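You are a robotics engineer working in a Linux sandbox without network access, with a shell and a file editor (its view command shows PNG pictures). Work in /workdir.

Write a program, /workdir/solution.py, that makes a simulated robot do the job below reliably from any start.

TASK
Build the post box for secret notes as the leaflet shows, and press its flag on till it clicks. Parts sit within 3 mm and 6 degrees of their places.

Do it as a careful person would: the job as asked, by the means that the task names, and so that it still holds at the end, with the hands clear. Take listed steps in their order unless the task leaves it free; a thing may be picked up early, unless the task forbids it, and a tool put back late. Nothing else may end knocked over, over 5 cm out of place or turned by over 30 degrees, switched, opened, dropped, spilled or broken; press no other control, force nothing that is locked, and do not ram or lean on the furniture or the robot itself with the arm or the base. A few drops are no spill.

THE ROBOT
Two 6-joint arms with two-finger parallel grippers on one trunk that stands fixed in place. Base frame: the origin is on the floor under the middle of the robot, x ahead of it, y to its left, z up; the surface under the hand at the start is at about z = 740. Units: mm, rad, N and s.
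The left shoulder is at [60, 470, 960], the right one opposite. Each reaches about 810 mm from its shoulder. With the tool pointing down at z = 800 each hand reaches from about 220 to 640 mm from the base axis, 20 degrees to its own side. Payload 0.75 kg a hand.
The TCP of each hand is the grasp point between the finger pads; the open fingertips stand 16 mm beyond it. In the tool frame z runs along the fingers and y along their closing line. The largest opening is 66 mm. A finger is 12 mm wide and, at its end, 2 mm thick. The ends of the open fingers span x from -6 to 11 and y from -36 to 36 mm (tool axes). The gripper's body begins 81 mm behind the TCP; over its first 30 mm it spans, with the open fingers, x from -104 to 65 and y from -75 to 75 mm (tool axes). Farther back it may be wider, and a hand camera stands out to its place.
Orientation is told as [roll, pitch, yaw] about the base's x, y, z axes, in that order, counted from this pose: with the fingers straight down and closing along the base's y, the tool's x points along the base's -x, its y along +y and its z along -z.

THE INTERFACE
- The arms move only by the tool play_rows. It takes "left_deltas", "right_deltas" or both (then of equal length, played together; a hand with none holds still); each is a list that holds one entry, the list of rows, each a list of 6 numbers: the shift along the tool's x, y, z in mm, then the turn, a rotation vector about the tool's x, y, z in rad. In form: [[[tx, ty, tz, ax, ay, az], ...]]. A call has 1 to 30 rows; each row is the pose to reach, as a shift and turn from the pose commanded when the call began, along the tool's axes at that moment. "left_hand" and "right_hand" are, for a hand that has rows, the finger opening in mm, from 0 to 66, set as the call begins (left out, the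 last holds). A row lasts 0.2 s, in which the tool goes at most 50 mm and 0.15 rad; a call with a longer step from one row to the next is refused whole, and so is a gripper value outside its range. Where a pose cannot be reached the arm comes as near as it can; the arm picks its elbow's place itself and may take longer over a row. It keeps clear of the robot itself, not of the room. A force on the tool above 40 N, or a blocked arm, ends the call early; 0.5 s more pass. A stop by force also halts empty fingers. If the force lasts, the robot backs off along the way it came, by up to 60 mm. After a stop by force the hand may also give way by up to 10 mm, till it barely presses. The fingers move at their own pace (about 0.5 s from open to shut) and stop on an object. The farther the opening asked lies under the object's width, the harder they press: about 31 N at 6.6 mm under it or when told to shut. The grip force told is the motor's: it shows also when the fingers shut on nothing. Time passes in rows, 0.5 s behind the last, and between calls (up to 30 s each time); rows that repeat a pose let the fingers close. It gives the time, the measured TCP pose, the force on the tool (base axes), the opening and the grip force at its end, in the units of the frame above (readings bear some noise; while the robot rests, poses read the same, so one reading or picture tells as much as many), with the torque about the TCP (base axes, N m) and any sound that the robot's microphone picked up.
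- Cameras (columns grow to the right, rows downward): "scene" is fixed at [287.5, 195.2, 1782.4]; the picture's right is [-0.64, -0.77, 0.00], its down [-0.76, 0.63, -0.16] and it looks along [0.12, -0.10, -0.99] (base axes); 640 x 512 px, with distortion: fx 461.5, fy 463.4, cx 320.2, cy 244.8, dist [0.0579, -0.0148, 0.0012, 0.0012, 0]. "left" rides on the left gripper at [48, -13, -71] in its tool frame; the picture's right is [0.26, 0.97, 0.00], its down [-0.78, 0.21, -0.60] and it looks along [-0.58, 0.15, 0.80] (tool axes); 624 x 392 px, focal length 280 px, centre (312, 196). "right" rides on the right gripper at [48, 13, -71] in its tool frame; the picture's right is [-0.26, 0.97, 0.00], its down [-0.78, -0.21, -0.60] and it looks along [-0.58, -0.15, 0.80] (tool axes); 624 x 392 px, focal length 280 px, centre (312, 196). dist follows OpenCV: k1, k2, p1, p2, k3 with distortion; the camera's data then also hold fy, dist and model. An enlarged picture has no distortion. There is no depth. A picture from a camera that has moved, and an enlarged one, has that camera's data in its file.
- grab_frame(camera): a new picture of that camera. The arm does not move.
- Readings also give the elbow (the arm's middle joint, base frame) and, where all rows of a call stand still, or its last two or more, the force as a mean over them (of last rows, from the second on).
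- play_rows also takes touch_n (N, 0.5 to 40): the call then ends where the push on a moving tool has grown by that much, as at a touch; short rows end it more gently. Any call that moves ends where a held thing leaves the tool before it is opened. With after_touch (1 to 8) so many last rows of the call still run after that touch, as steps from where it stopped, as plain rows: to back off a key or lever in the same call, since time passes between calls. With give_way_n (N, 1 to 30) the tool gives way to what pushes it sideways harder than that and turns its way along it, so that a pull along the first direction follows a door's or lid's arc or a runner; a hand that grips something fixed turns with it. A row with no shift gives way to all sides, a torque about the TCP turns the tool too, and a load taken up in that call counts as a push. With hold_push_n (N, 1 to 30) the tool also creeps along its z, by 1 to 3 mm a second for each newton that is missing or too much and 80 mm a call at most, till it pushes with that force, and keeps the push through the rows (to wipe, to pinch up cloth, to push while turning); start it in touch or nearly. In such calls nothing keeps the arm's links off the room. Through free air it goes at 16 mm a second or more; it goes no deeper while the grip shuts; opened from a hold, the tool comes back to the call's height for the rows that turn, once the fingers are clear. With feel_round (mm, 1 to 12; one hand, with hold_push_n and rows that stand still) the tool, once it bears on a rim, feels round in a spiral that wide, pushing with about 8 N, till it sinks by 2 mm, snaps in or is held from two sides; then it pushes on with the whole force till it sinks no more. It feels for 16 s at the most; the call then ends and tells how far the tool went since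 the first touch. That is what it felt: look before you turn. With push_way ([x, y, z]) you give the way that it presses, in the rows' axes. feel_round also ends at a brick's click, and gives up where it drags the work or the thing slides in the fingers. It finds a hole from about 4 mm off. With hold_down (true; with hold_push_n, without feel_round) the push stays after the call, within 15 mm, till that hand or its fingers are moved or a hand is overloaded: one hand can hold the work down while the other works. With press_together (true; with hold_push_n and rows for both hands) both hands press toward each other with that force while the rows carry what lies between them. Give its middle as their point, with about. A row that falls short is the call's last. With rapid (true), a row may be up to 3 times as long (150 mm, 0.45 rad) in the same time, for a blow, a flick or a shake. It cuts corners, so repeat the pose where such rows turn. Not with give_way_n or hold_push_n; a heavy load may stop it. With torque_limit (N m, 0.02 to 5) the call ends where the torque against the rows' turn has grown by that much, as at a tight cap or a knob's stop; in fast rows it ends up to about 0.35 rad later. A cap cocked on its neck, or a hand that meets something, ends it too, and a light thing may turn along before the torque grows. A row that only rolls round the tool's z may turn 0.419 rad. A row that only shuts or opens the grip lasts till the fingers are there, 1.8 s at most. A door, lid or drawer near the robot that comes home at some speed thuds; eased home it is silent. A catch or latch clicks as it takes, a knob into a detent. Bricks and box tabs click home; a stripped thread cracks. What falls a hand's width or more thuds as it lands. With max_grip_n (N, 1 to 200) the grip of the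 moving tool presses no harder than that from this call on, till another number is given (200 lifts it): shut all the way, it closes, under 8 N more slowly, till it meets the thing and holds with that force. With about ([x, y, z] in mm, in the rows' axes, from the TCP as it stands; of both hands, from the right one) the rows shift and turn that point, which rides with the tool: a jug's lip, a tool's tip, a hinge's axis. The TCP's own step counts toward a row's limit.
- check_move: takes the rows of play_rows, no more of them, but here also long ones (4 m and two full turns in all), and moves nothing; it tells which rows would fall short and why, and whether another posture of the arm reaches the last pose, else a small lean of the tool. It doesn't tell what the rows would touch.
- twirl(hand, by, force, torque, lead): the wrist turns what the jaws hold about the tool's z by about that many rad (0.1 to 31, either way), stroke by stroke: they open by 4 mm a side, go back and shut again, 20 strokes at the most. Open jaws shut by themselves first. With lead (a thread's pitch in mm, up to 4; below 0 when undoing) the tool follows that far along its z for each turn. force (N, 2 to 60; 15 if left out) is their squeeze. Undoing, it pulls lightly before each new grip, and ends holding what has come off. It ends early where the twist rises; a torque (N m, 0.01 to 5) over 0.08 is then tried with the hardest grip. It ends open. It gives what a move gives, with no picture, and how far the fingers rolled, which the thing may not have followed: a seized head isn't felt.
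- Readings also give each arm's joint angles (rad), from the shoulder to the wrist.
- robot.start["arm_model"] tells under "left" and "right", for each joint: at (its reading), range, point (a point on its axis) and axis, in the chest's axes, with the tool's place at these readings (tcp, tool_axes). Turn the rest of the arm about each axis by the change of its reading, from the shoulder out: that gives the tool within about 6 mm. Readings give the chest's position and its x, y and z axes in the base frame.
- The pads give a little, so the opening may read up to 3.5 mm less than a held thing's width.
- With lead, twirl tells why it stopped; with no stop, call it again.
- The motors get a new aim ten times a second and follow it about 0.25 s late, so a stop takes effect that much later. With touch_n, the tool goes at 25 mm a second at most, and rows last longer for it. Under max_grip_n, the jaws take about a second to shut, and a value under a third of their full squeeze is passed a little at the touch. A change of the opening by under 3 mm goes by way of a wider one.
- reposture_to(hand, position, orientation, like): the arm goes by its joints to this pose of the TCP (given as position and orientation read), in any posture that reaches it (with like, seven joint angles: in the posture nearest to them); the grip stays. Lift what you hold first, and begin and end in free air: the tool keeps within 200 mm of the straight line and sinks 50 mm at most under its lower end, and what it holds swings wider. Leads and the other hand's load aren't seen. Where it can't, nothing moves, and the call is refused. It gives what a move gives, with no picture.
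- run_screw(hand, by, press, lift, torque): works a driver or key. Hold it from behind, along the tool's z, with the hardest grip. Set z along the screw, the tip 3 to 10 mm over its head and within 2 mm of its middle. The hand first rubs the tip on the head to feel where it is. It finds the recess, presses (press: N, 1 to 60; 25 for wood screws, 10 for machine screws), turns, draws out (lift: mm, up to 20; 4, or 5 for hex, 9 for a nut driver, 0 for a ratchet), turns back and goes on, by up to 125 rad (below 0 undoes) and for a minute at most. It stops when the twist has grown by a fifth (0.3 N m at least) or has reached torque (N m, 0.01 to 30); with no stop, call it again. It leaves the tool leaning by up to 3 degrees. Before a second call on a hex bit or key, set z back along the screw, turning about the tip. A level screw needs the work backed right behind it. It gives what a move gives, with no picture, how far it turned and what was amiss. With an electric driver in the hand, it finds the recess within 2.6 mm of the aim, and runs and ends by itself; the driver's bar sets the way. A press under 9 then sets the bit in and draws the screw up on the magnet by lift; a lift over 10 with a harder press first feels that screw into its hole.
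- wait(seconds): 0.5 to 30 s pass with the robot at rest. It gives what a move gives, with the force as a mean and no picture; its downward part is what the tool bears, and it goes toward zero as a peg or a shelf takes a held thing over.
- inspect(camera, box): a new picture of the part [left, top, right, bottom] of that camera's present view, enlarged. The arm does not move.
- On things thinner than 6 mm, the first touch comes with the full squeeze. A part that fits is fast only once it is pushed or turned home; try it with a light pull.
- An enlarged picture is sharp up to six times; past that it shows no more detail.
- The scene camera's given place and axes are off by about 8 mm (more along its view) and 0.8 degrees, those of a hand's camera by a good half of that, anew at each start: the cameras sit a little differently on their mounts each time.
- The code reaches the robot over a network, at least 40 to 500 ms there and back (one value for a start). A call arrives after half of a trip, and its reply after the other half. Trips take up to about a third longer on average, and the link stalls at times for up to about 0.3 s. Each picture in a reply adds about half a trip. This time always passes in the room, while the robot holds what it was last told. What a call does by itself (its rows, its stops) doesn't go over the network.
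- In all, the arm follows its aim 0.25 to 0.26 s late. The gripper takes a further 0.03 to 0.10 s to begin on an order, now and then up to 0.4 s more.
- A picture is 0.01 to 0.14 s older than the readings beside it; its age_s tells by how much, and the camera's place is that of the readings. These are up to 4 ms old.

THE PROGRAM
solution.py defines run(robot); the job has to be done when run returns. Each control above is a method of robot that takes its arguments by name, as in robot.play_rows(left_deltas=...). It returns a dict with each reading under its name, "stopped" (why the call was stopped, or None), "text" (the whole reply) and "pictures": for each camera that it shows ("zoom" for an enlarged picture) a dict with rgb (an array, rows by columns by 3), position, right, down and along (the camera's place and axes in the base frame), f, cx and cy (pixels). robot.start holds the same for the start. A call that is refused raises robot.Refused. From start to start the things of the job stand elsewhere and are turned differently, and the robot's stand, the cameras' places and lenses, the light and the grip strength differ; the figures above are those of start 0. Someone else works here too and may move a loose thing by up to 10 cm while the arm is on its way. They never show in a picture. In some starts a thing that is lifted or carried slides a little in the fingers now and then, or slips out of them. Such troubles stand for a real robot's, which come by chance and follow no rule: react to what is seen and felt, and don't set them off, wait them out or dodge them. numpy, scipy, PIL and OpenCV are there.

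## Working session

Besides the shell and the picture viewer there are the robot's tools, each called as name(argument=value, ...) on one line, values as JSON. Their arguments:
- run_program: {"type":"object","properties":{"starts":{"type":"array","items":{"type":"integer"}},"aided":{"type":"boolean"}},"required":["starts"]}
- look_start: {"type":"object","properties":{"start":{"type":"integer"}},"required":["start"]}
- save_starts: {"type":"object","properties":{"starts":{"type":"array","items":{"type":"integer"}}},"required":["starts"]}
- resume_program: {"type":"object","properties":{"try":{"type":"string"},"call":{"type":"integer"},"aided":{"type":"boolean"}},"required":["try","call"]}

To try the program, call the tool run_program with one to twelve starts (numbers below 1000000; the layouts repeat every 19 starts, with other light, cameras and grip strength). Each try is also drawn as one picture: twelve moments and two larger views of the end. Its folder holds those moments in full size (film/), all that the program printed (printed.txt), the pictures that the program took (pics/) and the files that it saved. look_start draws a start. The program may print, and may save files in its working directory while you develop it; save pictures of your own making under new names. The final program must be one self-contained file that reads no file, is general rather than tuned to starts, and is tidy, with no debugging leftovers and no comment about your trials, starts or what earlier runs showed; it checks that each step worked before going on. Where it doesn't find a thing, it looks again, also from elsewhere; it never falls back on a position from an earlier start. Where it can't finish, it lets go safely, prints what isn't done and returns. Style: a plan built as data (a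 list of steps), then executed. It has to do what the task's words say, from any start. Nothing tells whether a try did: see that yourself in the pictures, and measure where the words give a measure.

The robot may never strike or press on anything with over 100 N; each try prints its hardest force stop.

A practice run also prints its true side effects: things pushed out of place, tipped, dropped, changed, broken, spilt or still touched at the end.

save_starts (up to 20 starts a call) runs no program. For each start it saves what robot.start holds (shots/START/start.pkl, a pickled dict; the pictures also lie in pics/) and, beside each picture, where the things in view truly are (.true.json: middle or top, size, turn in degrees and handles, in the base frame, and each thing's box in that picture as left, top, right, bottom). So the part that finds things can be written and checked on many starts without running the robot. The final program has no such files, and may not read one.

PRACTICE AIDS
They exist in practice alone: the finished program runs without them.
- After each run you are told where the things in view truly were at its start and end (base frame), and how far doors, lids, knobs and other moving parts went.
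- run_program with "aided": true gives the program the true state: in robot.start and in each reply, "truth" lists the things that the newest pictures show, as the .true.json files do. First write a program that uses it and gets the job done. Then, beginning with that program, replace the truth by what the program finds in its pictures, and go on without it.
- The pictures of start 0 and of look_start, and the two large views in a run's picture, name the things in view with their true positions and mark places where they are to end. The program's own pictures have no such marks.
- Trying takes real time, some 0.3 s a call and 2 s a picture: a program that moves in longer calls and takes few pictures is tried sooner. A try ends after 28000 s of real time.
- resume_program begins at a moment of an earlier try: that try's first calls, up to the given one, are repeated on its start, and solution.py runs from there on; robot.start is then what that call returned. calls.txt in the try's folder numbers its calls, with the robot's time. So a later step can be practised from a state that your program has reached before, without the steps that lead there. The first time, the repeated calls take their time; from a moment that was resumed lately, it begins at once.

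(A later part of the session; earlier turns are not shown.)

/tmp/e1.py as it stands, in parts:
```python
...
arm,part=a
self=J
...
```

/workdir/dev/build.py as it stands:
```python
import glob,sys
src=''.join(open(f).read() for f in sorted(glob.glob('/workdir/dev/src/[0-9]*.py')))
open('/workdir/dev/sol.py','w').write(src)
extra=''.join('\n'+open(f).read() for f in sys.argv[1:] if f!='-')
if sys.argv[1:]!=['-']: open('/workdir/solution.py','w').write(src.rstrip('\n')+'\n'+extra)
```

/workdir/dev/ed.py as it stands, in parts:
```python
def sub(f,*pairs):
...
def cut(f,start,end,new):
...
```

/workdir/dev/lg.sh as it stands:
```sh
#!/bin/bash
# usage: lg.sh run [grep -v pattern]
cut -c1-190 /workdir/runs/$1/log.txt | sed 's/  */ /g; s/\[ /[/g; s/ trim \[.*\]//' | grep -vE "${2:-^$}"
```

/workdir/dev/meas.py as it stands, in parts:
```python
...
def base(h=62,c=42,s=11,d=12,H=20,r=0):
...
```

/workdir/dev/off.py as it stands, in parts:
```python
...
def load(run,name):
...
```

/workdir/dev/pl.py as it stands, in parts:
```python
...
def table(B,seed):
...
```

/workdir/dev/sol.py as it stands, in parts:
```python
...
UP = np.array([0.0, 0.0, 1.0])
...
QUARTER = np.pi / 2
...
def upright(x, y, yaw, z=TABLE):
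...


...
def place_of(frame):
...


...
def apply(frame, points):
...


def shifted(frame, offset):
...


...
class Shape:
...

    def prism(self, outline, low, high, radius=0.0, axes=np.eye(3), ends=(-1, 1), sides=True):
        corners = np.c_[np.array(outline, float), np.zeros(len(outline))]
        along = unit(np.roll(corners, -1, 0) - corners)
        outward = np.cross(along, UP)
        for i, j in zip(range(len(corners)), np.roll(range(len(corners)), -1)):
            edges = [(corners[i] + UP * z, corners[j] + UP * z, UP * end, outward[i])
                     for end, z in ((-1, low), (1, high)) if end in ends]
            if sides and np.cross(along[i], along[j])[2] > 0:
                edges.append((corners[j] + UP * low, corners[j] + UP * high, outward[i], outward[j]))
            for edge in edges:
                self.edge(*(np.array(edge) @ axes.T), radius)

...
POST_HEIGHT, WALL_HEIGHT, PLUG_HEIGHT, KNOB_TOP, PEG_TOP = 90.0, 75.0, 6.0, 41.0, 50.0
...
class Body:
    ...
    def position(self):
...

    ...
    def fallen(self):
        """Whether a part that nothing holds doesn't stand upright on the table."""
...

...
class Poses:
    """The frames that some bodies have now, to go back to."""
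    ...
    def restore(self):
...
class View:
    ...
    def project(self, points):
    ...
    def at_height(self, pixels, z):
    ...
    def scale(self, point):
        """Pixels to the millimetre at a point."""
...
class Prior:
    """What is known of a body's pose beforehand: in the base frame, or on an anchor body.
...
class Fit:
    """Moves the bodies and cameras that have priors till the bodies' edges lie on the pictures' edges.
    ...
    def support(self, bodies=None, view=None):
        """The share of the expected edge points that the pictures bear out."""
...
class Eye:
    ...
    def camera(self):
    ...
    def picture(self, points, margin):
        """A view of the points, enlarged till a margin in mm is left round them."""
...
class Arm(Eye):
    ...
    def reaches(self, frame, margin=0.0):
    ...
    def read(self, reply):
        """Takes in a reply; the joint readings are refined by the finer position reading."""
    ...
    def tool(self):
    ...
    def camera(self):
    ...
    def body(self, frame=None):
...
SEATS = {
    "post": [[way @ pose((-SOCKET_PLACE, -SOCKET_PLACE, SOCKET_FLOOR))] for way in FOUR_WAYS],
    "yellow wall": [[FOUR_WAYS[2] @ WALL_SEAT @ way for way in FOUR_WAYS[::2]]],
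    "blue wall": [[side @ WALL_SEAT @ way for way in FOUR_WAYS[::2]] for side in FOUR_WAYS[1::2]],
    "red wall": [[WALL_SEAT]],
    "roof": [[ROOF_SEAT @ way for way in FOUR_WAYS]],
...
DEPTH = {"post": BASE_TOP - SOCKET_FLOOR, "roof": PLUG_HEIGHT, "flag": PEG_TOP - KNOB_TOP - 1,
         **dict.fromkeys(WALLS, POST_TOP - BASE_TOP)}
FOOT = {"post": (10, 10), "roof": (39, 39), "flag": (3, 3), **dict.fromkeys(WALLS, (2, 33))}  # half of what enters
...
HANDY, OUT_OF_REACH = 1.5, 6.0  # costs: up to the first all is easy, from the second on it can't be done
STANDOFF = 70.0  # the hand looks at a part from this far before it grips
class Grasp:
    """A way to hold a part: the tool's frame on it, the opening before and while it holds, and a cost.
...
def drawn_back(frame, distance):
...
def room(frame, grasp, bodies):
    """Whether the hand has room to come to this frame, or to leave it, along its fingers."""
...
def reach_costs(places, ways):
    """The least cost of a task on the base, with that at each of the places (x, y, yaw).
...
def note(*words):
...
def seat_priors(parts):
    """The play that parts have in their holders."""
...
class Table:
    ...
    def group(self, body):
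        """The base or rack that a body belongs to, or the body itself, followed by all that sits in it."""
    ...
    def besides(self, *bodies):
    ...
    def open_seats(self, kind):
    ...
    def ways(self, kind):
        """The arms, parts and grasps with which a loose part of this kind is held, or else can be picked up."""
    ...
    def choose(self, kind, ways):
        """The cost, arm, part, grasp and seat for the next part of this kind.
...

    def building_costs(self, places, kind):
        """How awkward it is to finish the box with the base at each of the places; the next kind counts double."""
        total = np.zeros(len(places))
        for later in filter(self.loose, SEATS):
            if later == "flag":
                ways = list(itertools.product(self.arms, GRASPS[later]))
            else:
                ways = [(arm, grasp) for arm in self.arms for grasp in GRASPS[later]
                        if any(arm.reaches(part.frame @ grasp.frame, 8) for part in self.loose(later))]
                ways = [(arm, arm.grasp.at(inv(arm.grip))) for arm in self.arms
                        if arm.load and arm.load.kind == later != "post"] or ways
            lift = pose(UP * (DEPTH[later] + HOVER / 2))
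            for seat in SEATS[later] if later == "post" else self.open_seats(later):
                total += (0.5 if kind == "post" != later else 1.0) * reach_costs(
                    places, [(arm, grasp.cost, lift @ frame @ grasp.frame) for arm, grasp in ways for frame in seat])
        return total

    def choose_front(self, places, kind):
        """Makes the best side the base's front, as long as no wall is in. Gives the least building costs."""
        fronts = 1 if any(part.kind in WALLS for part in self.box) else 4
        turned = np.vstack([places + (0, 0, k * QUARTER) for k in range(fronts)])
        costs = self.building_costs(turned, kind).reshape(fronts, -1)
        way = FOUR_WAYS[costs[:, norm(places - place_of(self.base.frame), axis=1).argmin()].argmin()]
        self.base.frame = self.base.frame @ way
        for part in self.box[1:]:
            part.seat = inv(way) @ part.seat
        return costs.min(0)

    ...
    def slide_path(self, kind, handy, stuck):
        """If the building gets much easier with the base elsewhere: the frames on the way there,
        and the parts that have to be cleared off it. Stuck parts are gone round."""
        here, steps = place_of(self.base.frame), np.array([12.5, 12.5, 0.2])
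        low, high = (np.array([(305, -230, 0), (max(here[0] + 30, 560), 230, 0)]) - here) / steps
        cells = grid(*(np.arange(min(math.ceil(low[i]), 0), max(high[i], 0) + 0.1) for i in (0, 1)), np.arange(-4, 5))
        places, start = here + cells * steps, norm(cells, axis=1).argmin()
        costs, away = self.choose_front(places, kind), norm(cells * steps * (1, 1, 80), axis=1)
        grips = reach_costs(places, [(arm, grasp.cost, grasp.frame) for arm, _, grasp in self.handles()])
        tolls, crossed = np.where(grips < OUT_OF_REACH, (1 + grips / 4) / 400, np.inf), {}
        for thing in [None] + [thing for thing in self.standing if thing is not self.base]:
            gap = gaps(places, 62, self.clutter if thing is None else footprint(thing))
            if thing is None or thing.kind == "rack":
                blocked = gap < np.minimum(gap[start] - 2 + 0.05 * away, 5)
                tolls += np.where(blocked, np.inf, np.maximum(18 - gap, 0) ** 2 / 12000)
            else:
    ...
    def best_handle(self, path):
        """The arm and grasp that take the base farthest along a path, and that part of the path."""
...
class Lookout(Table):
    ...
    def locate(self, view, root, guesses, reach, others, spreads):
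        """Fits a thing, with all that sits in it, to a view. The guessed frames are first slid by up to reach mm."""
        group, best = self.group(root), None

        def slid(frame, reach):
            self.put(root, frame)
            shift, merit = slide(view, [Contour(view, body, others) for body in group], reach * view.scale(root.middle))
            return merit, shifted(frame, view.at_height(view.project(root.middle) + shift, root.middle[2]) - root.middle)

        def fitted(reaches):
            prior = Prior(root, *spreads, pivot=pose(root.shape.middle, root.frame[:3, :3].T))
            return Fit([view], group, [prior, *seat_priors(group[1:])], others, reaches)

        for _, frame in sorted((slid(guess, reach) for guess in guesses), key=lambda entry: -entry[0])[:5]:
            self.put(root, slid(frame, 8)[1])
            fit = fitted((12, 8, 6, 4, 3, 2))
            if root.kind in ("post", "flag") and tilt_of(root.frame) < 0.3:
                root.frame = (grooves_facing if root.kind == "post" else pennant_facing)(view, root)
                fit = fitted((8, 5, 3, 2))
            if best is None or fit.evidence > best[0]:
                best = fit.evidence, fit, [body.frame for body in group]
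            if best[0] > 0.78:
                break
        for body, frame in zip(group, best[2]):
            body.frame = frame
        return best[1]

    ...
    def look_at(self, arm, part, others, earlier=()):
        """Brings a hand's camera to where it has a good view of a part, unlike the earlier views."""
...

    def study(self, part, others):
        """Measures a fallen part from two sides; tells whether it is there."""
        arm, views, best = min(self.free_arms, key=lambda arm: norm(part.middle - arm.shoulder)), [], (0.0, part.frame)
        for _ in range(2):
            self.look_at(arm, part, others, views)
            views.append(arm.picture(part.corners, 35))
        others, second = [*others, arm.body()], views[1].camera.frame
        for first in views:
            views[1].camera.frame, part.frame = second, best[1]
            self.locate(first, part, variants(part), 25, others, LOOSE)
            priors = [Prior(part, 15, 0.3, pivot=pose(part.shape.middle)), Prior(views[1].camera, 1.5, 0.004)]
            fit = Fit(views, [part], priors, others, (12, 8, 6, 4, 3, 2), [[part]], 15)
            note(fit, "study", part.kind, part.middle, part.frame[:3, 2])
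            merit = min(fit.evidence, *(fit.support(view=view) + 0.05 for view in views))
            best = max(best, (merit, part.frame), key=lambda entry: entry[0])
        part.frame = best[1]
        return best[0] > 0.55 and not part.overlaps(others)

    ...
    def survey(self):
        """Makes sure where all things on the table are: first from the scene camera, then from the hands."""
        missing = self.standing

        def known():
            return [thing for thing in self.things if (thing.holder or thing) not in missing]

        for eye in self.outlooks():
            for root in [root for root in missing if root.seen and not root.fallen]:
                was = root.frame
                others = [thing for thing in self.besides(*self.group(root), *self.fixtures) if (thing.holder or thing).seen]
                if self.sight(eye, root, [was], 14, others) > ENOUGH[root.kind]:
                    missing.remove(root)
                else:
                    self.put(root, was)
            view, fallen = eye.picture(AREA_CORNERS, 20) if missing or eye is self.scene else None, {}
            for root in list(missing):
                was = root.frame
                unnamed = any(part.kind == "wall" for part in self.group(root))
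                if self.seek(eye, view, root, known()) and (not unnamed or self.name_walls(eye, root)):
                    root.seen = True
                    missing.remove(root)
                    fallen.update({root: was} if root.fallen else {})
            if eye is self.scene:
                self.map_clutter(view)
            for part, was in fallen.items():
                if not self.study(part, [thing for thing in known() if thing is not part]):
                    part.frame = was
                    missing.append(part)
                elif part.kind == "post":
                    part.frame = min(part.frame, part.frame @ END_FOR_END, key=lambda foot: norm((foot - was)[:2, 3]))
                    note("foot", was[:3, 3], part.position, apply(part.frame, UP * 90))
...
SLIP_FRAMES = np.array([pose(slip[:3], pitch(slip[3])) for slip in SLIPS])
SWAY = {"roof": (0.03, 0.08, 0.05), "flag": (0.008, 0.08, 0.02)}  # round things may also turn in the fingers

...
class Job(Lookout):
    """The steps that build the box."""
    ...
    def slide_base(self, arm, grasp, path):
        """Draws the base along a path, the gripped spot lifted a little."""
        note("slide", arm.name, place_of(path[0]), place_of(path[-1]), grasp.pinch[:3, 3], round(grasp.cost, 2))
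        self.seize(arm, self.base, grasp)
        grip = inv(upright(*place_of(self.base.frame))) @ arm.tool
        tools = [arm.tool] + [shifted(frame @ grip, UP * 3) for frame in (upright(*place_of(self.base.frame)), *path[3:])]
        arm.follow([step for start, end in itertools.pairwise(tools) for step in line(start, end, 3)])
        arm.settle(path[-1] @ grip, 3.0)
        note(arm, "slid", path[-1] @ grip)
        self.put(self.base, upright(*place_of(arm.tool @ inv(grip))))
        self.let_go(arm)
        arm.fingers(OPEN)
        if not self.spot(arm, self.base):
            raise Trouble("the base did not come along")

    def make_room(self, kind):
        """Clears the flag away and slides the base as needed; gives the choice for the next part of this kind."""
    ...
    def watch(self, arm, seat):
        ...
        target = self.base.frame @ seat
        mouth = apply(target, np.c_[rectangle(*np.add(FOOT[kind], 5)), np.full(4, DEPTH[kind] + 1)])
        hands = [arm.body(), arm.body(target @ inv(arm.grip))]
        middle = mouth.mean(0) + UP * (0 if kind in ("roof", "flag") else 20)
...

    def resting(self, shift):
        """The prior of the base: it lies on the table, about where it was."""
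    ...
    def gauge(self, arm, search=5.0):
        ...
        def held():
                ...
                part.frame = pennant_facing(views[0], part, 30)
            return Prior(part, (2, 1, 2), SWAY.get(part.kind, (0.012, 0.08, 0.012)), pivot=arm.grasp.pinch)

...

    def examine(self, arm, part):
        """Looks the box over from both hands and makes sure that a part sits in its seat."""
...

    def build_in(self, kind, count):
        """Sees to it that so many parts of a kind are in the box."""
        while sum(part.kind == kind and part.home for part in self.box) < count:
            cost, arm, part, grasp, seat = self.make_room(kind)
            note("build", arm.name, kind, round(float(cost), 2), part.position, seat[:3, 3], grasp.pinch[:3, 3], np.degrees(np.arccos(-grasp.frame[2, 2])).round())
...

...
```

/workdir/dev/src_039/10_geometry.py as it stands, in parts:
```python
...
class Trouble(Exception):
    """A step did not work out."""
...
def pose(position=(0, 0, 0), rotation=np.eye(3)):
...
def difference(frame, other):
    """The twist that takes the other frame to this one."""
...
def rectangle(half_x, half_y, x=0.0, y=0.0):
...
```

```bash
cd /workdir; ls runs/043_start176/st | grep -E "make_room" | tr '\n' ' '; dev/lg.sh 043_start176 "sink|sight|pennant|gauge|clutter|edge|put" | awk '$1>=600' | head -24 | cut -c1-150; cat > /tmp/e2.py <<'E'
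exec(open('/workdir/dev/off.py').read())
for n in sys.argv[2:]:
    J,a,k=load(sys.argv[1],n+'_make_room')
    kind=a[0]
    print(n,kind,'setbacks',J.setbacks,'base',place_of(J.base.frame),[(t.kind,t.position[:2].round()) for t in J.standing][1:])
    ch=J.choose(kind,J.ways(kind)); print(' choice',ch[0], 'seats',[apply(J.base.frame,s[0][:3,3]) for s in J.open_seats(kind)])
    here=place_of(J.base.frame)
    print(' cost here',J.building_costs(here[None],kind))
    path,bl=J.slide_path(kind,ch[0]<=HANDY,[]); print(' path',place_of(path[-1]) if path else None,[b.kind for b in bl], J.building_costs(place_of(path[-1])[None],kind) if path else '')
    if path: h=J.best_handle(path); print(' handle',h and (h[0].name,len(h[2]),len(path)))
E
python /tmp/e2.py 043_start176 0228 0491 0529 0561 0587
```

```text
0090_make_room.pkl 0154_make_room.pkl 0189_make_room.pkl 0228_make_room.pkl 0491_make_room.pkl 0529_make_room.pkl 0561_make_room.pkl 0587_make_room.pkl 0619_make_room.pkl 0683_make_room.pkl 0740_make_room.pkl 0777_make_room.pkl 0833_make_room.pkl 0877_make_room.pkl 0914_make_room.pkl stand the fourth post in the base: the post won't go in
stand the fourth post in the base: no way to bring the post to its seat
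stand the fourth post in the base: no way to bring the post to its seat
stand the fourth post in the base: no way to bring the post to its seat
 612 1335 v124 spot 0.93 0.93 [470.29 319.91 740.04] 0.3
stand the fourth post in the base: no way to bring the post to its seat
 619 1340 slide right [424.39 -25.5 -1.57] [424.39 11.99 -1.57] [42. -42. 68.] 0.32
 621 1353 v131 spot 0.84 0.83 [422.31 -25.1 738.87] -0.1
 626 1360 r down [0.31 -0.02 -1.02 -0.06 0.06 -0.14] F [-0.4 -2.7 -1. ] w 36.3
 627 1361 r closed [0.41 -0.02 -0.63 -0.06 0.05 -0.15] F [-0.2 -0.7 0.8] w 19.2
 630 1368 r slid [2.95 -2.05 0.9 0.06 -0.13 -0.45] F [-1.4 -5.4 0.6] w 19.2
 634 1374 v132 spot 0.88 0.84 [430.05 7.74 738.85] -2.4
 634 1374 slide left [430.09 7.77 -0.05] [430.09 20.23 0.15] [-42. 42. 68.] 0.4
 638 1394 v133 spot 0.91 0.81 [432.53 7.69 740.21] 0.1
 641 1400 l down [-0.19 -0.55 -0.52 -0.16 -0.22 -0.33] F [0.2 -1. 0.7] w 35.9
 642 1402 l closed [-0.25 0.06 -1.38 -0.15 0.12 -0.15] F [-2.6 2.6 1.6] w 19.1
 643 1408 l slid [1.4 -0.47 -0.33 -0.11 0.2 0.2 ] F [2.2 -2.5 -0.9] w 19.1
 647 1414 v134 spot 0.91 0.86 [429.62 17.78 740.08] -2.2
 647 1414 build left post 1.71 [470.6 320.22 740. ] [-42. -42. 6.] [0. 0. 62.] 19.0
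 649 1426 v135 spot 0.87 0.87 [469.95 320.75 740.48] -1.5
 652 1431 l down [0.21 -0.26 -0.39 0.05 0.27 -0.02] F [-2.9 1.1 0.8] w 35.8
 653 1433 l closed [0.81 -0.83 -0.09 -0.15 0.17 -0.09] F [-1.5 0.2 0.7] w 19.1
 668 1465 l ready [-1.11 -1.71 25.39 -0.44 0.72 -0.23] F [-1.1 1.4 1.1] w 19.0
 675 1480 l tried [0.02 0.27 8.53 0.05 0.29 0.05] F [-3.5 3.8 1.2] w 19.0 8.6
0228 post setbacks 0 base [483.84  54.06  -0.38] [('rack', array([ 540., -157.])), ('roof', array([678., 214.])), ('post', array([529., 235.])), ('flag', array([ 473., -298.]))]
 choice 1.6932461381138453 seats [array([507.31,  -0.47, 746.86])]
 cost here [20.17]
 path [433.88  -8.44   1.79] [] [6.52]
 handle ('left', 13, 13)
0491 post setbacks 1 base [439.48  -7.4    1.82] [('rack', array([ 540., -157.])), ('roof', array([678., 214.])), ('flag', array([ 473., -298.]))]
 choice inf seats [array([490.4 , -37.98, 746.  ])]
 cost here [7.49]
 path [414.51 -19.9    1.62] [] [5.47]
 handle ('right', 10, 10)
0529 post setbacks 2 base [424.36 -25.52   3.14] [('rack', array([ 540., -157.])), ('roof', array([678., 214.])), ('post', array([470., 320.])), ('flag', array([ 473., -299.]))]
 choice inf seats [array([466.23, -67.64, 746.  ])]
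 cost here [6.57]
 path None [] 
0561 post setbacks 3 base [424.36 -25.5    3.14] [('rack', array([ 540., -157.])), ('roof', array([678., 214.])), ('post', array([470., 318.])), ('flag', array([ 473., -299.]))]
 choice inf seats [array([466.22, -67.64, 746.  ])]
 cost here [6.76]
 path None [] 
0587 post setbacks 4 base [424.36 -25.5    3.14] [('rack', array([ 540., -157.])), ('roof', array([678., 214.])), ('post', array([470., 320.])), ('flag', array([ 473., -298.]))]
 choice inf seats [array([466.22, -67.64, 746.  ])]
 cost here [6.77]
 path None [] 
```

View /workdir/runs/043_start176/v106.jpg

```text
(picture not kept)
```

```bash
cd /workdir/dev; cat ed.py; python - <<'E'
from ed import *
cut('80','    def examine(self, arm, part):','    def build_in(self','''    def seated(self, part, views):
        """Whether two views show a part in its seat. If they don't, the part is noted where they show it."""
        box, others = self.box, [*self.things, *(arm.body() for arm in self.arms)]
        rest = [body for body in box if body is not part]
        priors = [self.resting(10), Prior(views[1].camera, 4, 0.008), *seat_priors(rest[1:])]
        in_seat = Fit(views, box, priors + seat_priors([part]), others, (7, 5, 3, 2), [box], 10).support([part])
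        poses, middle = Poses(*box), pose(part.shape.middle)
        priors.append(Prior(part, 4, 0.06, self.base, part.seat))
        fit = Fit(views, box, priors, others, (9, 7, 5, 3, 2), [rest, [part]], 8)
        error = difference(inv(self.base.frame @ part.seat @ middle) @ part.frame @ middle, np.eye(4))
        note(fit, "examine", round(in_seat, 2), round(fit.support([part]), 2), error[:3], np.degrees(error[3:]))
        near = (np.abs(error) < (2.5, 2.5, 2.0, 0.03, 0.03, 0.08)).all() and fit.support([part]) > 0.45
        if near or in_seat > max(fit.support([part]) - 0.03, 0.6):
            poses.restore()
            return True
        return False

    def examine(self, arm, part):
        """Makes sure that a part sits in its seat: at a glance from both hands, or else from two clear sides."""
        watcher, points, before = arm.partner, np.vstack([body.corners for body in self.box]), Poses(*self.box)
        views = [arm.picture(points, 12), watcher.picture(points, 12)]
        views[1].camera.frame = watcher.tool @ watcher.seen_mount
        part.home = self.seated(part, views) or arm.clicked
        if not part.home:
            before.restore()
            part.home = self.seated(part, self.two_views(part, self.besides(part), points, 12))
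        if not part.home:
            part.seat = inv(self.base.frame) @ part.frame
            raise Trouble(f"the {part.kind} doesn't sit right")

''')
sub('70','''    def study(self, part, others):
        """Measures a fallen part from two sides; tells whether it is there."""
        arm, views, best = min(self.free_arms, key=lambda arm: norm(part.middle - arm.shoulder)), [], (0.0, part.frame)
        for _ in range(2):
            self.look_at(arm, part, others, views)
            views.append(arm.picture(part.corners, 35))
        others, second = [*others, arm.body()], views[1].camera.frame
''','''    def two_views(self, part, others, points, margin):
        """Pictures of some points, taken by the nearest free hand from two sides that show a part well."""
        arm, views = min(self.free_arms, key=lambda arm: norm(part.middle - arm.shoulder)), []
        for _ in range(2):
            self.look_at(arm, part, others, views)
            views.append(arm.picture(points, margin))
        return views

    def study(self, part, others):
        """Measures a fallen part from two sides; tells whether it is there."""
        views, best = self.two_views(part, others, part.corners, 35), (0.0, part.frame)
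        others, second = [*others, *(arm.body() for arm in self.arms)], views[1].camera.frame
''')
sub('80','''        mouth = apply(target, np.c_[rectangle(*np.add(FOOT[kind], 5)), np.full(4, DEPTH[kind] + 1)])
''','''        mouth = apply(target, [(x, y, DEPTH[kind] + 1) for rim in (0, 5) for x, y in rectangle(*np.add(FOOT[kind], rim))])
''')
E
cat src/10_geometry.py
```

```text
def sub(f,*pairs):
    import glob
    f=glob.glob('/workdir/dev/src/'+f+'*')[0]; s=open(f).read()
    for a,b in zip(pairs[::2],pairs[1::2]):
        assert s.count(a)==1,(f,a,s.count(a)); s=s.replace(a,b)
    open(f,'w').write(s)
def cut(f,start,end,new):
    import glob
    f=glob.glob('/workdir/dev/src/'+f+'*')[0]; s=open(f).read()
    assert s.count(start)==1,(start,s.count(start)); a=s.index(start); b=s.index(end,a+len(start)) if end else len(s)
    open(f,'w').write(s[:a]+new+s[b:])
"""Builds the note post box: base, four posts, four walls, roof and flag.

Every part is located by fitting its edges in the pictures. One hand carries a
part while the other hand's camera watches it go in. Units: mm, rad, N, s.
"""
import contextlib
import copy
import functools
import itertools
import math
import re

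import cv2
import numpy as np
from numpy.linalg import inv, norm
from scipy.ndimage import gaussian_filter, gaussian_filter1d
from scipy.optimize import least_squares
from scipy.sparse import coo_matrix
from scipy.sparse.csgraph import dijkstra
from scipy.spatial import KDTree
from scipy.spatial.transform import Rotation

TABLE = 740.0
UP = np.array([0.0, 0.0, 1.0])
DOWNWARD = np.diag([-1.0, 1.0, -1.0])  # tool axes at orientation [0, 0, 0]
QUARTER = np.pi / 2


class Trouble(Exception):
    """A step did not work out."""


# ---------------------------------------------------------------- geometry

def unit(v):
    v = np.asarray(v, float)
    return v / np.maximum(norm(v, axis=-1, keepdims=True), 1e-12)


def skew(v):
    return np.array([[0, -v[2], v[1]], [v[2], 0, -v[0]], [-v[1], v[0], 0.0]])


def turn(vector):
    """The rotation matrix of a rotation vector."""
    angle = max(float(np.sqrt(np.dot(vector, vector))), 1e-12)
    k = skew(np.asarray(vector) / angle)
    return np.eye(3) + np.sin(angle) * k + (1 - np.cos(angle)) * k @ k


def rotvec(rotation):
    axis = np.array([rotation[2, 1] - rotation[1, 2], rotation[0, 2] - rotation[2, 0], rotation[1, 0] - rotation[0, 1]])
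    sine, cosine = math.sqrt(axis @ axis) / 2, (rotation.trace() - 1) / 2
    if cosine < -0.9:
        return Rotation.from_matrix(rotation).as_rotvec()
    return axis * (math.atan2(sine, cosine) / max(2 * sine, 1e-12))


def spin(angle):
    c, s = math.cos(angle), math.sin(angle)
    return np.array([[c, -s, 0], [s, c, 0], [0, 0, 1.0]])


def pitch(angle):
    c, s = math.cos(angle), math.sin(angle)
    return np.array([[c, 0, s], [0, 1.0, 0], [-s, 0, c]])


def pose(position=(0, 0, 0), rotation=np.eye(3)):
    result = np.eye(4)
    result[:3, :3], result[:3, 3] = rotation, position
    return result


def upright(x, y, yaw, z=TABLE):
    return pose((x, y, z), spin(yaw))


def yaw_of(frame):
    return np.arctan2(frame[1, 0] - frame[0, 1], frame[0, 0] + frame[1, 1])


def place_of(frame):
    return np.r_[frame[:2, 3], yaw_of(frame)]


def tilt_of(frame):
    return np.arccos(np.clip(frame[2, 2], -1, 1))


def wrap(angle, period=2 * np.pi):
    return (angle + period / 2) % period - period / 2


def apply(frame, points):
    return np.asarray(points, float) @ frame[:3, :3].T + frame[:3, 3]


def shifted(frame, offset):
    return pose(frame[:3, 3] + offset, frame[:3, :3])


def nudged(frame, twist):
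    """The frame moved by a shift and a turn about its own origin, in base axes."""
    return pose(frame[:3, 3] + twist[:3], turn(twist[3:]) @ frame[:3, :3])


def difference(frame, other):
    """The twist that takes the other frame to this one."""
    return np.r_[frame[:3, 3] - other[:3, 3], rotvec(frame[:3, :3] @ other[:3, :3].T)]


def line(start, end, step=25.0):
    """Frames along the straight way from start to end, without the start."""
    twist = difference(end, start)
    count = int(max(norm(twist[:3]), 300 * norm(twist[3:])) / step) + 1
    return [nudged(start, twist * (i + 1) / count) for i in range(count)]


def about(point, vector):
    """A turn about a point."""
    rotation = turn(vector)
    return pose(point - rotation @ point, rotation)


def rectangle(half_x, half_y, x=0.0, y=0.0):
    return [(x - half_x, y - half_y), (x + half_x, y - half_y),
            (x + half_x, y + half_y), (x - half_x, y + half_y)]


def grid(*axes):
    return np.array(list(itertools.product(*axes)), float)
```

```bash
cd /workdir/dev; python - <<'E'
from ed import *
sub('60','''    def building_costs(self, places, kind):
        """How awkward it is to finish the box with the base at each of the places; the next kind counts double."""
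''','''    def building_costs(self, places, kind, handy):
        """How awkward it is to finish the box with the base at each of the places.
        While the next kind isn't handy, it counts the more the more setbacks it has had."""
''','''            for seat in SEATS[later] if later == "post" else self.open_seats(later):
                total += (0.5 if kind == "post" != later else 1.0) * reach_costs(
''','''            weight = 1 + self.setbacks * (not handy) if later == kind else 0.5 if kind == "post" else 1
            for seat in SEATS[later] if later == "post" else self.open_seats(later):
                total += weight * reach_costs(
''','def choose_front(self, places, kind):','def choose_front(self, places, kind, handy):',
'self.building_costs(turned, kind)','self.building_costs(turned, kind, handy)',
'self.choose_front(places, kind), norm','self.choose_front(places, kind, handy), norm')
E
cd ..; python dev/build.py -; sed -i 's/,kind))$/,kind,False))/; s/\[None\],kind) if/[None],kind,False) if/' /tmp/e2.py; python /tmp/e2.py 043_start176 0228 0491 0529 0561 0587
```

```text
0228 post setbacks 0 base [483.84  54.06  -0.38] [('rack', array([ 540., -157.])), ('roof', array([678., 214.])), ('post', array([529., 235.])), ('flag', array([ 473., -298.]))]
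 choice 1.6932461381138453 seats [array([507.31,  -0.47, 746.86])]
 cost here [20.17]
 path [433.88  -8.44   1.79] [] [6.52]
 handle ('left', 13, 13)
0491 post setbacks 1 base [439.48  -7.4    1.82] [('rack', array([ 540., -157.])), ('roof', array([678., 214.])), ('flag', array([ 473., -298.]))]
 choice inf seats [array([490.4 , -37.98, 746.  ])]
 cost here [11.02]
 path [427.01  -7.4    1.82] [] [9.06]
 handle ('right', 8, 8)
0529 post setbacks 2 base [424.36 -25.52   3.14] [('rack', array([ 540., -157.])), ('roof', array([678., 214.])), ('post', array([470., 320.])), ('flag', array([ 473., -299.]))]
 choice inf seats [array([466.23, -67.64, 746.  ])]
 cost here [15.71]
 path [424.39  11.98  -1.57] [] [11.92]
 handle ('right', 12, 12)
0561 post setbacks 3 base [424.36 -25.5    3.14] [('rack', array([ 540., -157.])), ('roof', array([678., 214.])), ('post', array([470., 318.])), ('flag', array([ 473., -299.]))]
 choice inf seats [array([466.22, -67.64, 746.  ])]
 cost here [21.06]
 path [424.39  49.49   3.14] [] [15.72]
 handle ('right', 15, 15)
0587 post setbacks 4 base [424.36 -25.5    3.14] [('rack', array([ 540., -157.])), ('roof', array([678., 214.])), ('post', array([470., 320.])), ('flag', array([ 473., -298.]))]
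 choice inf seats [array([466.22, -67.64, 746.  ])]
 cost here [25.82]
 path [424.39  49.49  -1.57] [] [14.86]
 handle ('left', 15, 15)
```

```bash
cd /workdir/dev; cat build.py; grep -n "note(" src/*.py | cut -c1-110; awk 'length>120 && !/note\(/ {print FILENAME": "FNR": "length}' src/*.py
```

```text
import glob,sys
src=''.join(open(f).read() for f in sorted(glob.glob('/workdir/dev/src/[0-9]*.py')))
open('/workdir/dev/sol.py','w').write(src)
extra=''.join('\n'+open(f).read() for f in sys.argv[1:] if f!='-')
if sys.argv[1:]!=['-']: open('/workdir/solution.py','w').write(src.rstrip('\n')+'\n'+extra)
src/60_table.py:7:def note(*words):
src/70_survey.py:54:    note("pennant", scores.max().round(1), scores[most].round(1), scores.argmax() - most)
src/70_survey.py:139:        note(fit, "sight", eye.name, root.kind, root.position, np.degrees(yaw_of(root.fra
src/70_survey.py:187:        note(fit, "fallen", eye.name, part.kind, part.middle, part.frame[:3, 2])
src/70_survey.py:220:            note(fit, "study", part.kind, part.middle, part.frame[:3, 2])
src/70_survey.py:235:        note("walls", kinds)
src/70_survey.py:259:        note("clutter", view, taken, self)
src/70_survey.py:260:        note("edge", self.edge)
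src/70_survey.py:293:                    note("foot", was[:3, 3], part.position, apply(part.frame, UP * 90))
src/70_survey.py:348:                    note(fit, "cal")
src/70_survey.py:349:        note("misfits", misfits, self.base.position, np.degrees(yaw_of(self.base.frame)))
src/80_job.py:38:            note(fit, "spot", round(fit.support([part]), 2), part.position, np.degrees(wrap(y
src/80_job.py:66:        note(arm, "down", tool)
src/80_job.py:70:        note(arm, "closed", tool)
src/80_job.py:112:            note(arm, "put", None, offset())
src/80_job.py:125:                note("righting", way[0].name, part.kind, way[2].pinch[:3, 3], np.degrees(np.
src/80_job.py:139:        note("slide", arm.name, place_of(path[0]), place_of(path[-1]), grasp.pinch[:3, 3], r
src/80_job.py:145:        note(arm, "slid", path[-1] @ grip)
src/80_job.py:263:        note(fit, "gauge", part, box, [round(r[0], 2) for r in results], reach, aligned.spre
src/80_job.py:284:        note(arm, "sink", self.offset(arm.load, seat))
src/80_job.py:296:        note(arm, "ready", self.offset(part, seat))
src/80_job.py:301:        note(arm, "tried", self.offset(part, seat), self.height(part, seat).round(1))
src/80_job.py:331:            note(arm, "pressed", self.offset(part, seat), self.height(part, seat).round(1))
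src/80_job.py:343:            note(arm, "lifted", self.offset(part, seat), lifted)
src/80_job.py:375:        note(fit, "examine", round(in_seat, 2), round(fit.support([part]), 2), error[:3], np
src/80_job.py:399:            note("build", arm.name, kind, round(float(cost), 2), part.position, seat[:3, 3],
src/50_plan.py: 58: 122
src/50_plan.py: 75: 126
src/50_plan.py: 101: 125
src/70_survey.py: 113: 121
src/70_survey.py: 272: 125
src/80_job.py: 142: 122
src/80_job.py: 199: 122
```

```bash
cd /workdir/dev; cat > build.py <<'E'
import glob,sys,re
src=''.join(open(f).read() for f in sorted(glob.glob('/workdir/dev/src/[0-9]*.py')))
open('/workdir/dev/sol.py','w').write(src)
plain=re.sub(r'(?m)^ *note\(.*\n','',src).rstrip('\n')+'\n'
open('/workdir/dev/plain.py','w').write(plain)
extra=''.join('\n'+open(f).read() for f in sys.argv[1:] if f!='-')
if sys.argv[1:]!=['-']: open('/workdir/solution.py','w').write(src.rstrip('\n')+'\n'+extra if extra else plain)
E
python - <<'E'
from ed import *
sub('60','''def note(*words):
    pass


''','')
sub('70','''                else:
                    note(fit, "cal")
''','')
E
cd ..; python dev/build.py -; cat > dev/lint.py <<'E'
import ast,collections,re
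s=open('/workdir/dev/plain.py').read(); t=ast.parse(s)
loads=collections.Counter(); stores=collections.Counter()
for n in ast.walk(t):
    if isinstance(n,ast.Name): (loads if isinstance(n.ctx,ast.Load) else stores)[n.id]+=1
    elif isinstance(n,ast.Attribute): (loads if isinstance(n.ctx,ast.Load) else stores)[n.attr]+=1
    elif isinstance(n,(ast.FunctionDef,ast.ClassDef)): stores[n.name]+=1
    elif isinstance(n,ast.alias): stores[(n.asname or n.name)]+=1
print('never loaded:',[k for k in stores if not loads[k] and not k.startswith('_')])
for f in ast.walk(t):
    if isinstance(f,ast.FunctionDef):
        ld={n.id for n in ast.walk(f) if isinstance(n,ast.Name) and isinstance(n.ctx,ast.Load)}
        st={n.id for n in ast.walk(f) if isinstance(n,ast.Name) and isinstance(n.ctx,ast.Store)}|{a.arg for a in f.args.args}
        u=st-ld-{'_','self'}
        if u: print(f.name,'unused',u)
for i,l in enumerate(s.split('\n'),1):
    if len(l)>120 or l!=l.rstrip(): print(i,len(l),l.strip()[:130])
print('once-loaded attrs:',[k for k in stores if loads[k]==1 and any(isinstance(n,ast.Attribute) and n.attr==k and isinstance(n.ctx,ast.Store) for n in ast.walk(t))])
print(len(s.split('\n')),'lines')
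E
python dev/lint.py; grep -n "edges\b\|edge_of" dev/plain.py
```

```text
never loaded: ['run']
build_in unused {'cost'}
1010 122 grasps = [Grasp((0, along, WALL_HEIGHT - down), 2, side * QUARTER, tilt, 18, 4, abs(along) / 25 + (14 - down) / 8)
1027 126 RIGHTING = {"post": [Grasp((0, 0, height), 14, k * QUARTER, side * tilt, opening, 20, abs(height - 62) / 40 + 9 - opening / 4)
1053 125 return tool[2, 2] < -0.5 and abs(tool[2, 1]) < 0.6 and arm.reaches(tool, 2) and arm.reaches(drawn_back(tool, STANDOFF)) \
1450 121 return merit, shifted(frame, view.at_height(view.project(root.middle) + shift, root.middle[2]) - root.middle)
1603 125 others = [thing for thing in self.besides(*self.group(root), *self.fixtures) if (thing.holder or thing).seen]
1820 122 tools = [arm.tool] + [shifted(frame @ grip, UP * 3) for frame in (upright(*place_of(self.base.frame)), *path[3:])]
1876 122 mouth = apply(target, [(x, y, DEPTH[kind] + 1) for rim in (0, 5) for x, y in rectangle(*np.add(FOOT[kind], rim))])
once-loaded attrs: ['yellowness', 'targets', 'given_mount', 'edge_of', 'assumed', 'dice']
2147 lines
3:Every part is located by fitting its edges in the pictures. One hand carries a
143:    """Sample points on a part's edges, and the boxes that fill it."""
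147:        self.samples, self.boxes, self.edges = [], [], 0
156:                                      radius, self.colour if colour is None else colour, self.edges])
157:        self.edges += 1
164:            edges = [(corners[i] + UP * z, corners[j] + UP * z, UP * end, outward[i])
167:                edges.append((corners[j] + UP * low, corners[j] + UP * high, outward[i], outward[j]))
168:            for edge in edges:
178:                                          UP * end, out, radius, colour, self.edges + 4 * i // count])
179:            self.edges += 4
191:        self.radii, self.colours, self.edge_of = table[:, 12], table[:, 13].astype(int), table[:, 14].astype(int)
483:        self.silhouette, self.colours, self.edges = silhouette[shows], shape.colours[shows], shape.edge_of[shows]
490:    """Where the picture's edges lie beside a body's contour, within reach pixels."""
504:        self.offsets, self.edges = offsets[found], contour.edges[free][found]
546:    """Moves the bodies and cameras that have priors till the bodies' edges lie on the pictures' edges.
616:        """Like the support, but edges in the dark or beyond the picture are only partly excused."""
622:    """The shift in pixels, up to reach, that lays contours best on the picture's edges, and its merit."""
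643:    """How well a body's contour would lie on a picture's edges at each of many frames near its own."""
1347:ENOUGH = {"base": 0.6, "rack": 0.5, "roof": 0.6, "post": 0.63, "flag": 0.58}  # share of its edges that must be seen
```

```bash
cd /workdir/dev; python - <<'E'
from ed import *
sub('20','self.samples, self.boxes, self.edges = [], [], 0','self.samples, self.boxes = [], []',
'''radius, self.colour if colour is None else colour, self.edges])
        self.edges += 1
''','''radius, self.colour if colour is None else colour])
''','''                                          UP * end, out, radius, colour, self.edges + 4 * i // count])
            self.edges += 4
''','''                                          UP * end, out, radius, colour])
''','self.radii, self.colours, self.edge_of = table[:, 12], table[:, 13].astype(int), table[:, 14].astype(int)','self.radii, self.colours = table[:, 12], table[:, 13].astype(int)',
'''    def prism(self, outline, low, high, radius=0.0, axes=np.eye(3), ends=(-1, 1), sides=True):
''','''    def prism(self, outline, low, high, radius=0.0, axes=np.eye(3), ends=(-1, 1), sides=True):
        """The edges, rounded by radius, of an outline drawn up from low to high."""
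''')
sub('30','self.silhouette, self.colours, self.edges = silhouette[shows], shape.colours[shows], shape.edge_of[shows]','self.silhouette, self.colours = silhouette[shows], shape.colours[shows]',
'''        self.offsets, self.edges = offsets[found], contour.edges[free][found]
        self.scale = view.scale(body.middle)
''','''        self.offsets, self.scale = offsets[found], view.scale(body.middle)
''')
sub('50','''        grasps = [Grasp((0, along, WALL_HEIGHT - down), 2, side * QUARTER, tilt, 18, 4, abs(along) / 25 + (14 - down) / 8)
                  for along in (0, -7, 7, -14, 14) for down in (14, 9) for side in (-1, 1) for tilt in tilts]
''','''        grasps = [Grasp((0, y, WALL_HEIGHT - down), 2, side * QUARTER, tilt, 18, 4, abs(y) / 25 + (14 - down) / 8)
                  for y in (0, -7, 7, -14, 14) for down in (14, 9) for side in (-1, 1) for tilt in tilts]
''','''[Grasp((0, 0, height), 14, k * QUARTER, side * tilt, opening, 20, abs(height - 62) / 40 + 9 - opening / 4)
                     for height in (14, 45, 62, 76)''','''[Grasp((0, 0, z), 14, k * QUARTER, side * tilt, opening, 20, abs(z - 62) / 40 + 9 - opening / 4)
                     for z in (14, 45, 62, 76)''',
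'''    return tool[2, 2] < -0.5 and abs(tool[2, 1]) < 0.6 and arm.reaches(tool, 2) and arm.reaches(drawn_back(tool, STANDOFF)) \\
        and room(tool, grasp, others)
''','''    return (tool[2, 2] < -0.5 and abs(tool[2, 1]) < 0.6 and arm.reaches(tool, 2)
            and arm.reaches(drawn_back(tool, STANDOFF)) and room(tool, grasp, others))
''')
sub('70','''            return merit, shifted(frame, view.at_height(view.project(root.middle) + shift, root.middle[2]) - root.middle)
''','''            seen = view.at_height(view.project(root.middle) + shift, root.middle[2])
            return merit, shifted(frame, seen - root.middle)
''','''                best = fit.evidence, fit, [body.frame for body in group]
''','''                best = fit.evidence, fit, Poses(*group)
''','''        for body, frame in zip(group, best[2]):
            body.frame = frame
''','''        best[2].restore()
''','''                was = root.frame
                others = [thing for thing in self.besides(*self.group(root), *self.fixtures) if (thing.holder or thing).seen]
''','''                was, others = root.frame, self.besides(*self.group(root), *self.fixtures)
                others = [thing for thing in others if (thing.holder or thing).seen]
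''','''                    fallen.update({root: was} if root.fallen else {})
''','''                    if root.fallen:
                        fallen[root] = was
''')
sub('80','''        grip = inv(upright(*place_of(self.base.frame))) @ arm.tool
        tools = [arm.tool] + [shifted(frame @ grip, UP * 3) for frame in (upright(*place_of(self.base.frame)), *path[3:])]
''','''        here = upright(*place_of(self.base.frame))
        grip = inv(here) @ arm.tool
        tools = [arm.tool] + [shifted(frame @ grip, UP * 3) for frame in (here, *path[3:])]
''','''        mouth = apply(target, [(x, y, DEPTH[kind] + 1) for rim in (0, 5) for x, y in rectangle(*np.add(FOOT[kind], rim))])
''','''        corners = rectangle(*FOOT[kind]) + rectangle(*np.add(FOOT[kind], 5))
        mouth = apply(target, [(x, y, DEPTH[kind] + 1) for x, y in corners])
''','SWAY = {"roof"','WOBBLE = {"roof"','SWAY.get(','WOBBLE.get(',
'cost, arm, part, grasp, seat = self.make_room(kind)','_, arm, part, grasp, seat = self.make_room(kind)','round(float(cost), 2), part.position, seat','round(float(_), 2), part.position, seat')
E
cat > second.py <<'E'
# forces the second look of examine
_seated=Job.seated; _flip=[0]
def seated(J,part,views):
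    _flip[0]^=1
    r=_seated(J,part,views)
    print('   first' if _flip[0] else '   second',part.kind,r)
    if _flip[0] and part.kind=='flag': _flip[0]=0; return r
    return r and not _flip[0]
Job.seated=seated
E
cd ..; python dev/build.py dev/dbg.py dev/dv.py dev/second.py; python dev/lint.py; python /tmp/e1.py
```

```text
never loaded: ['run']
once-loaded attrs: ['yellowness', 'targets', 'given_mount', 'assumed', 'dice']
2148 lines
 346     0 v058 pre 0.35 [[0.68, 0.19, 0.28, 0.18, 0.6, 0.23, 0.05], [0.46, 0.04, 0.12, 0.0, 0.0, 0.17, 0.48]]
 346     0 v059 seated 0.80 [[0.85, 0.47, 0.31, 0.7, 0.84, 0.41, 0.83], [0.82, 0.55, 0.83, 0.58, 0.0, 0.41, 0.45]] [(16, 31, 36), (13, 24, 25)]
```

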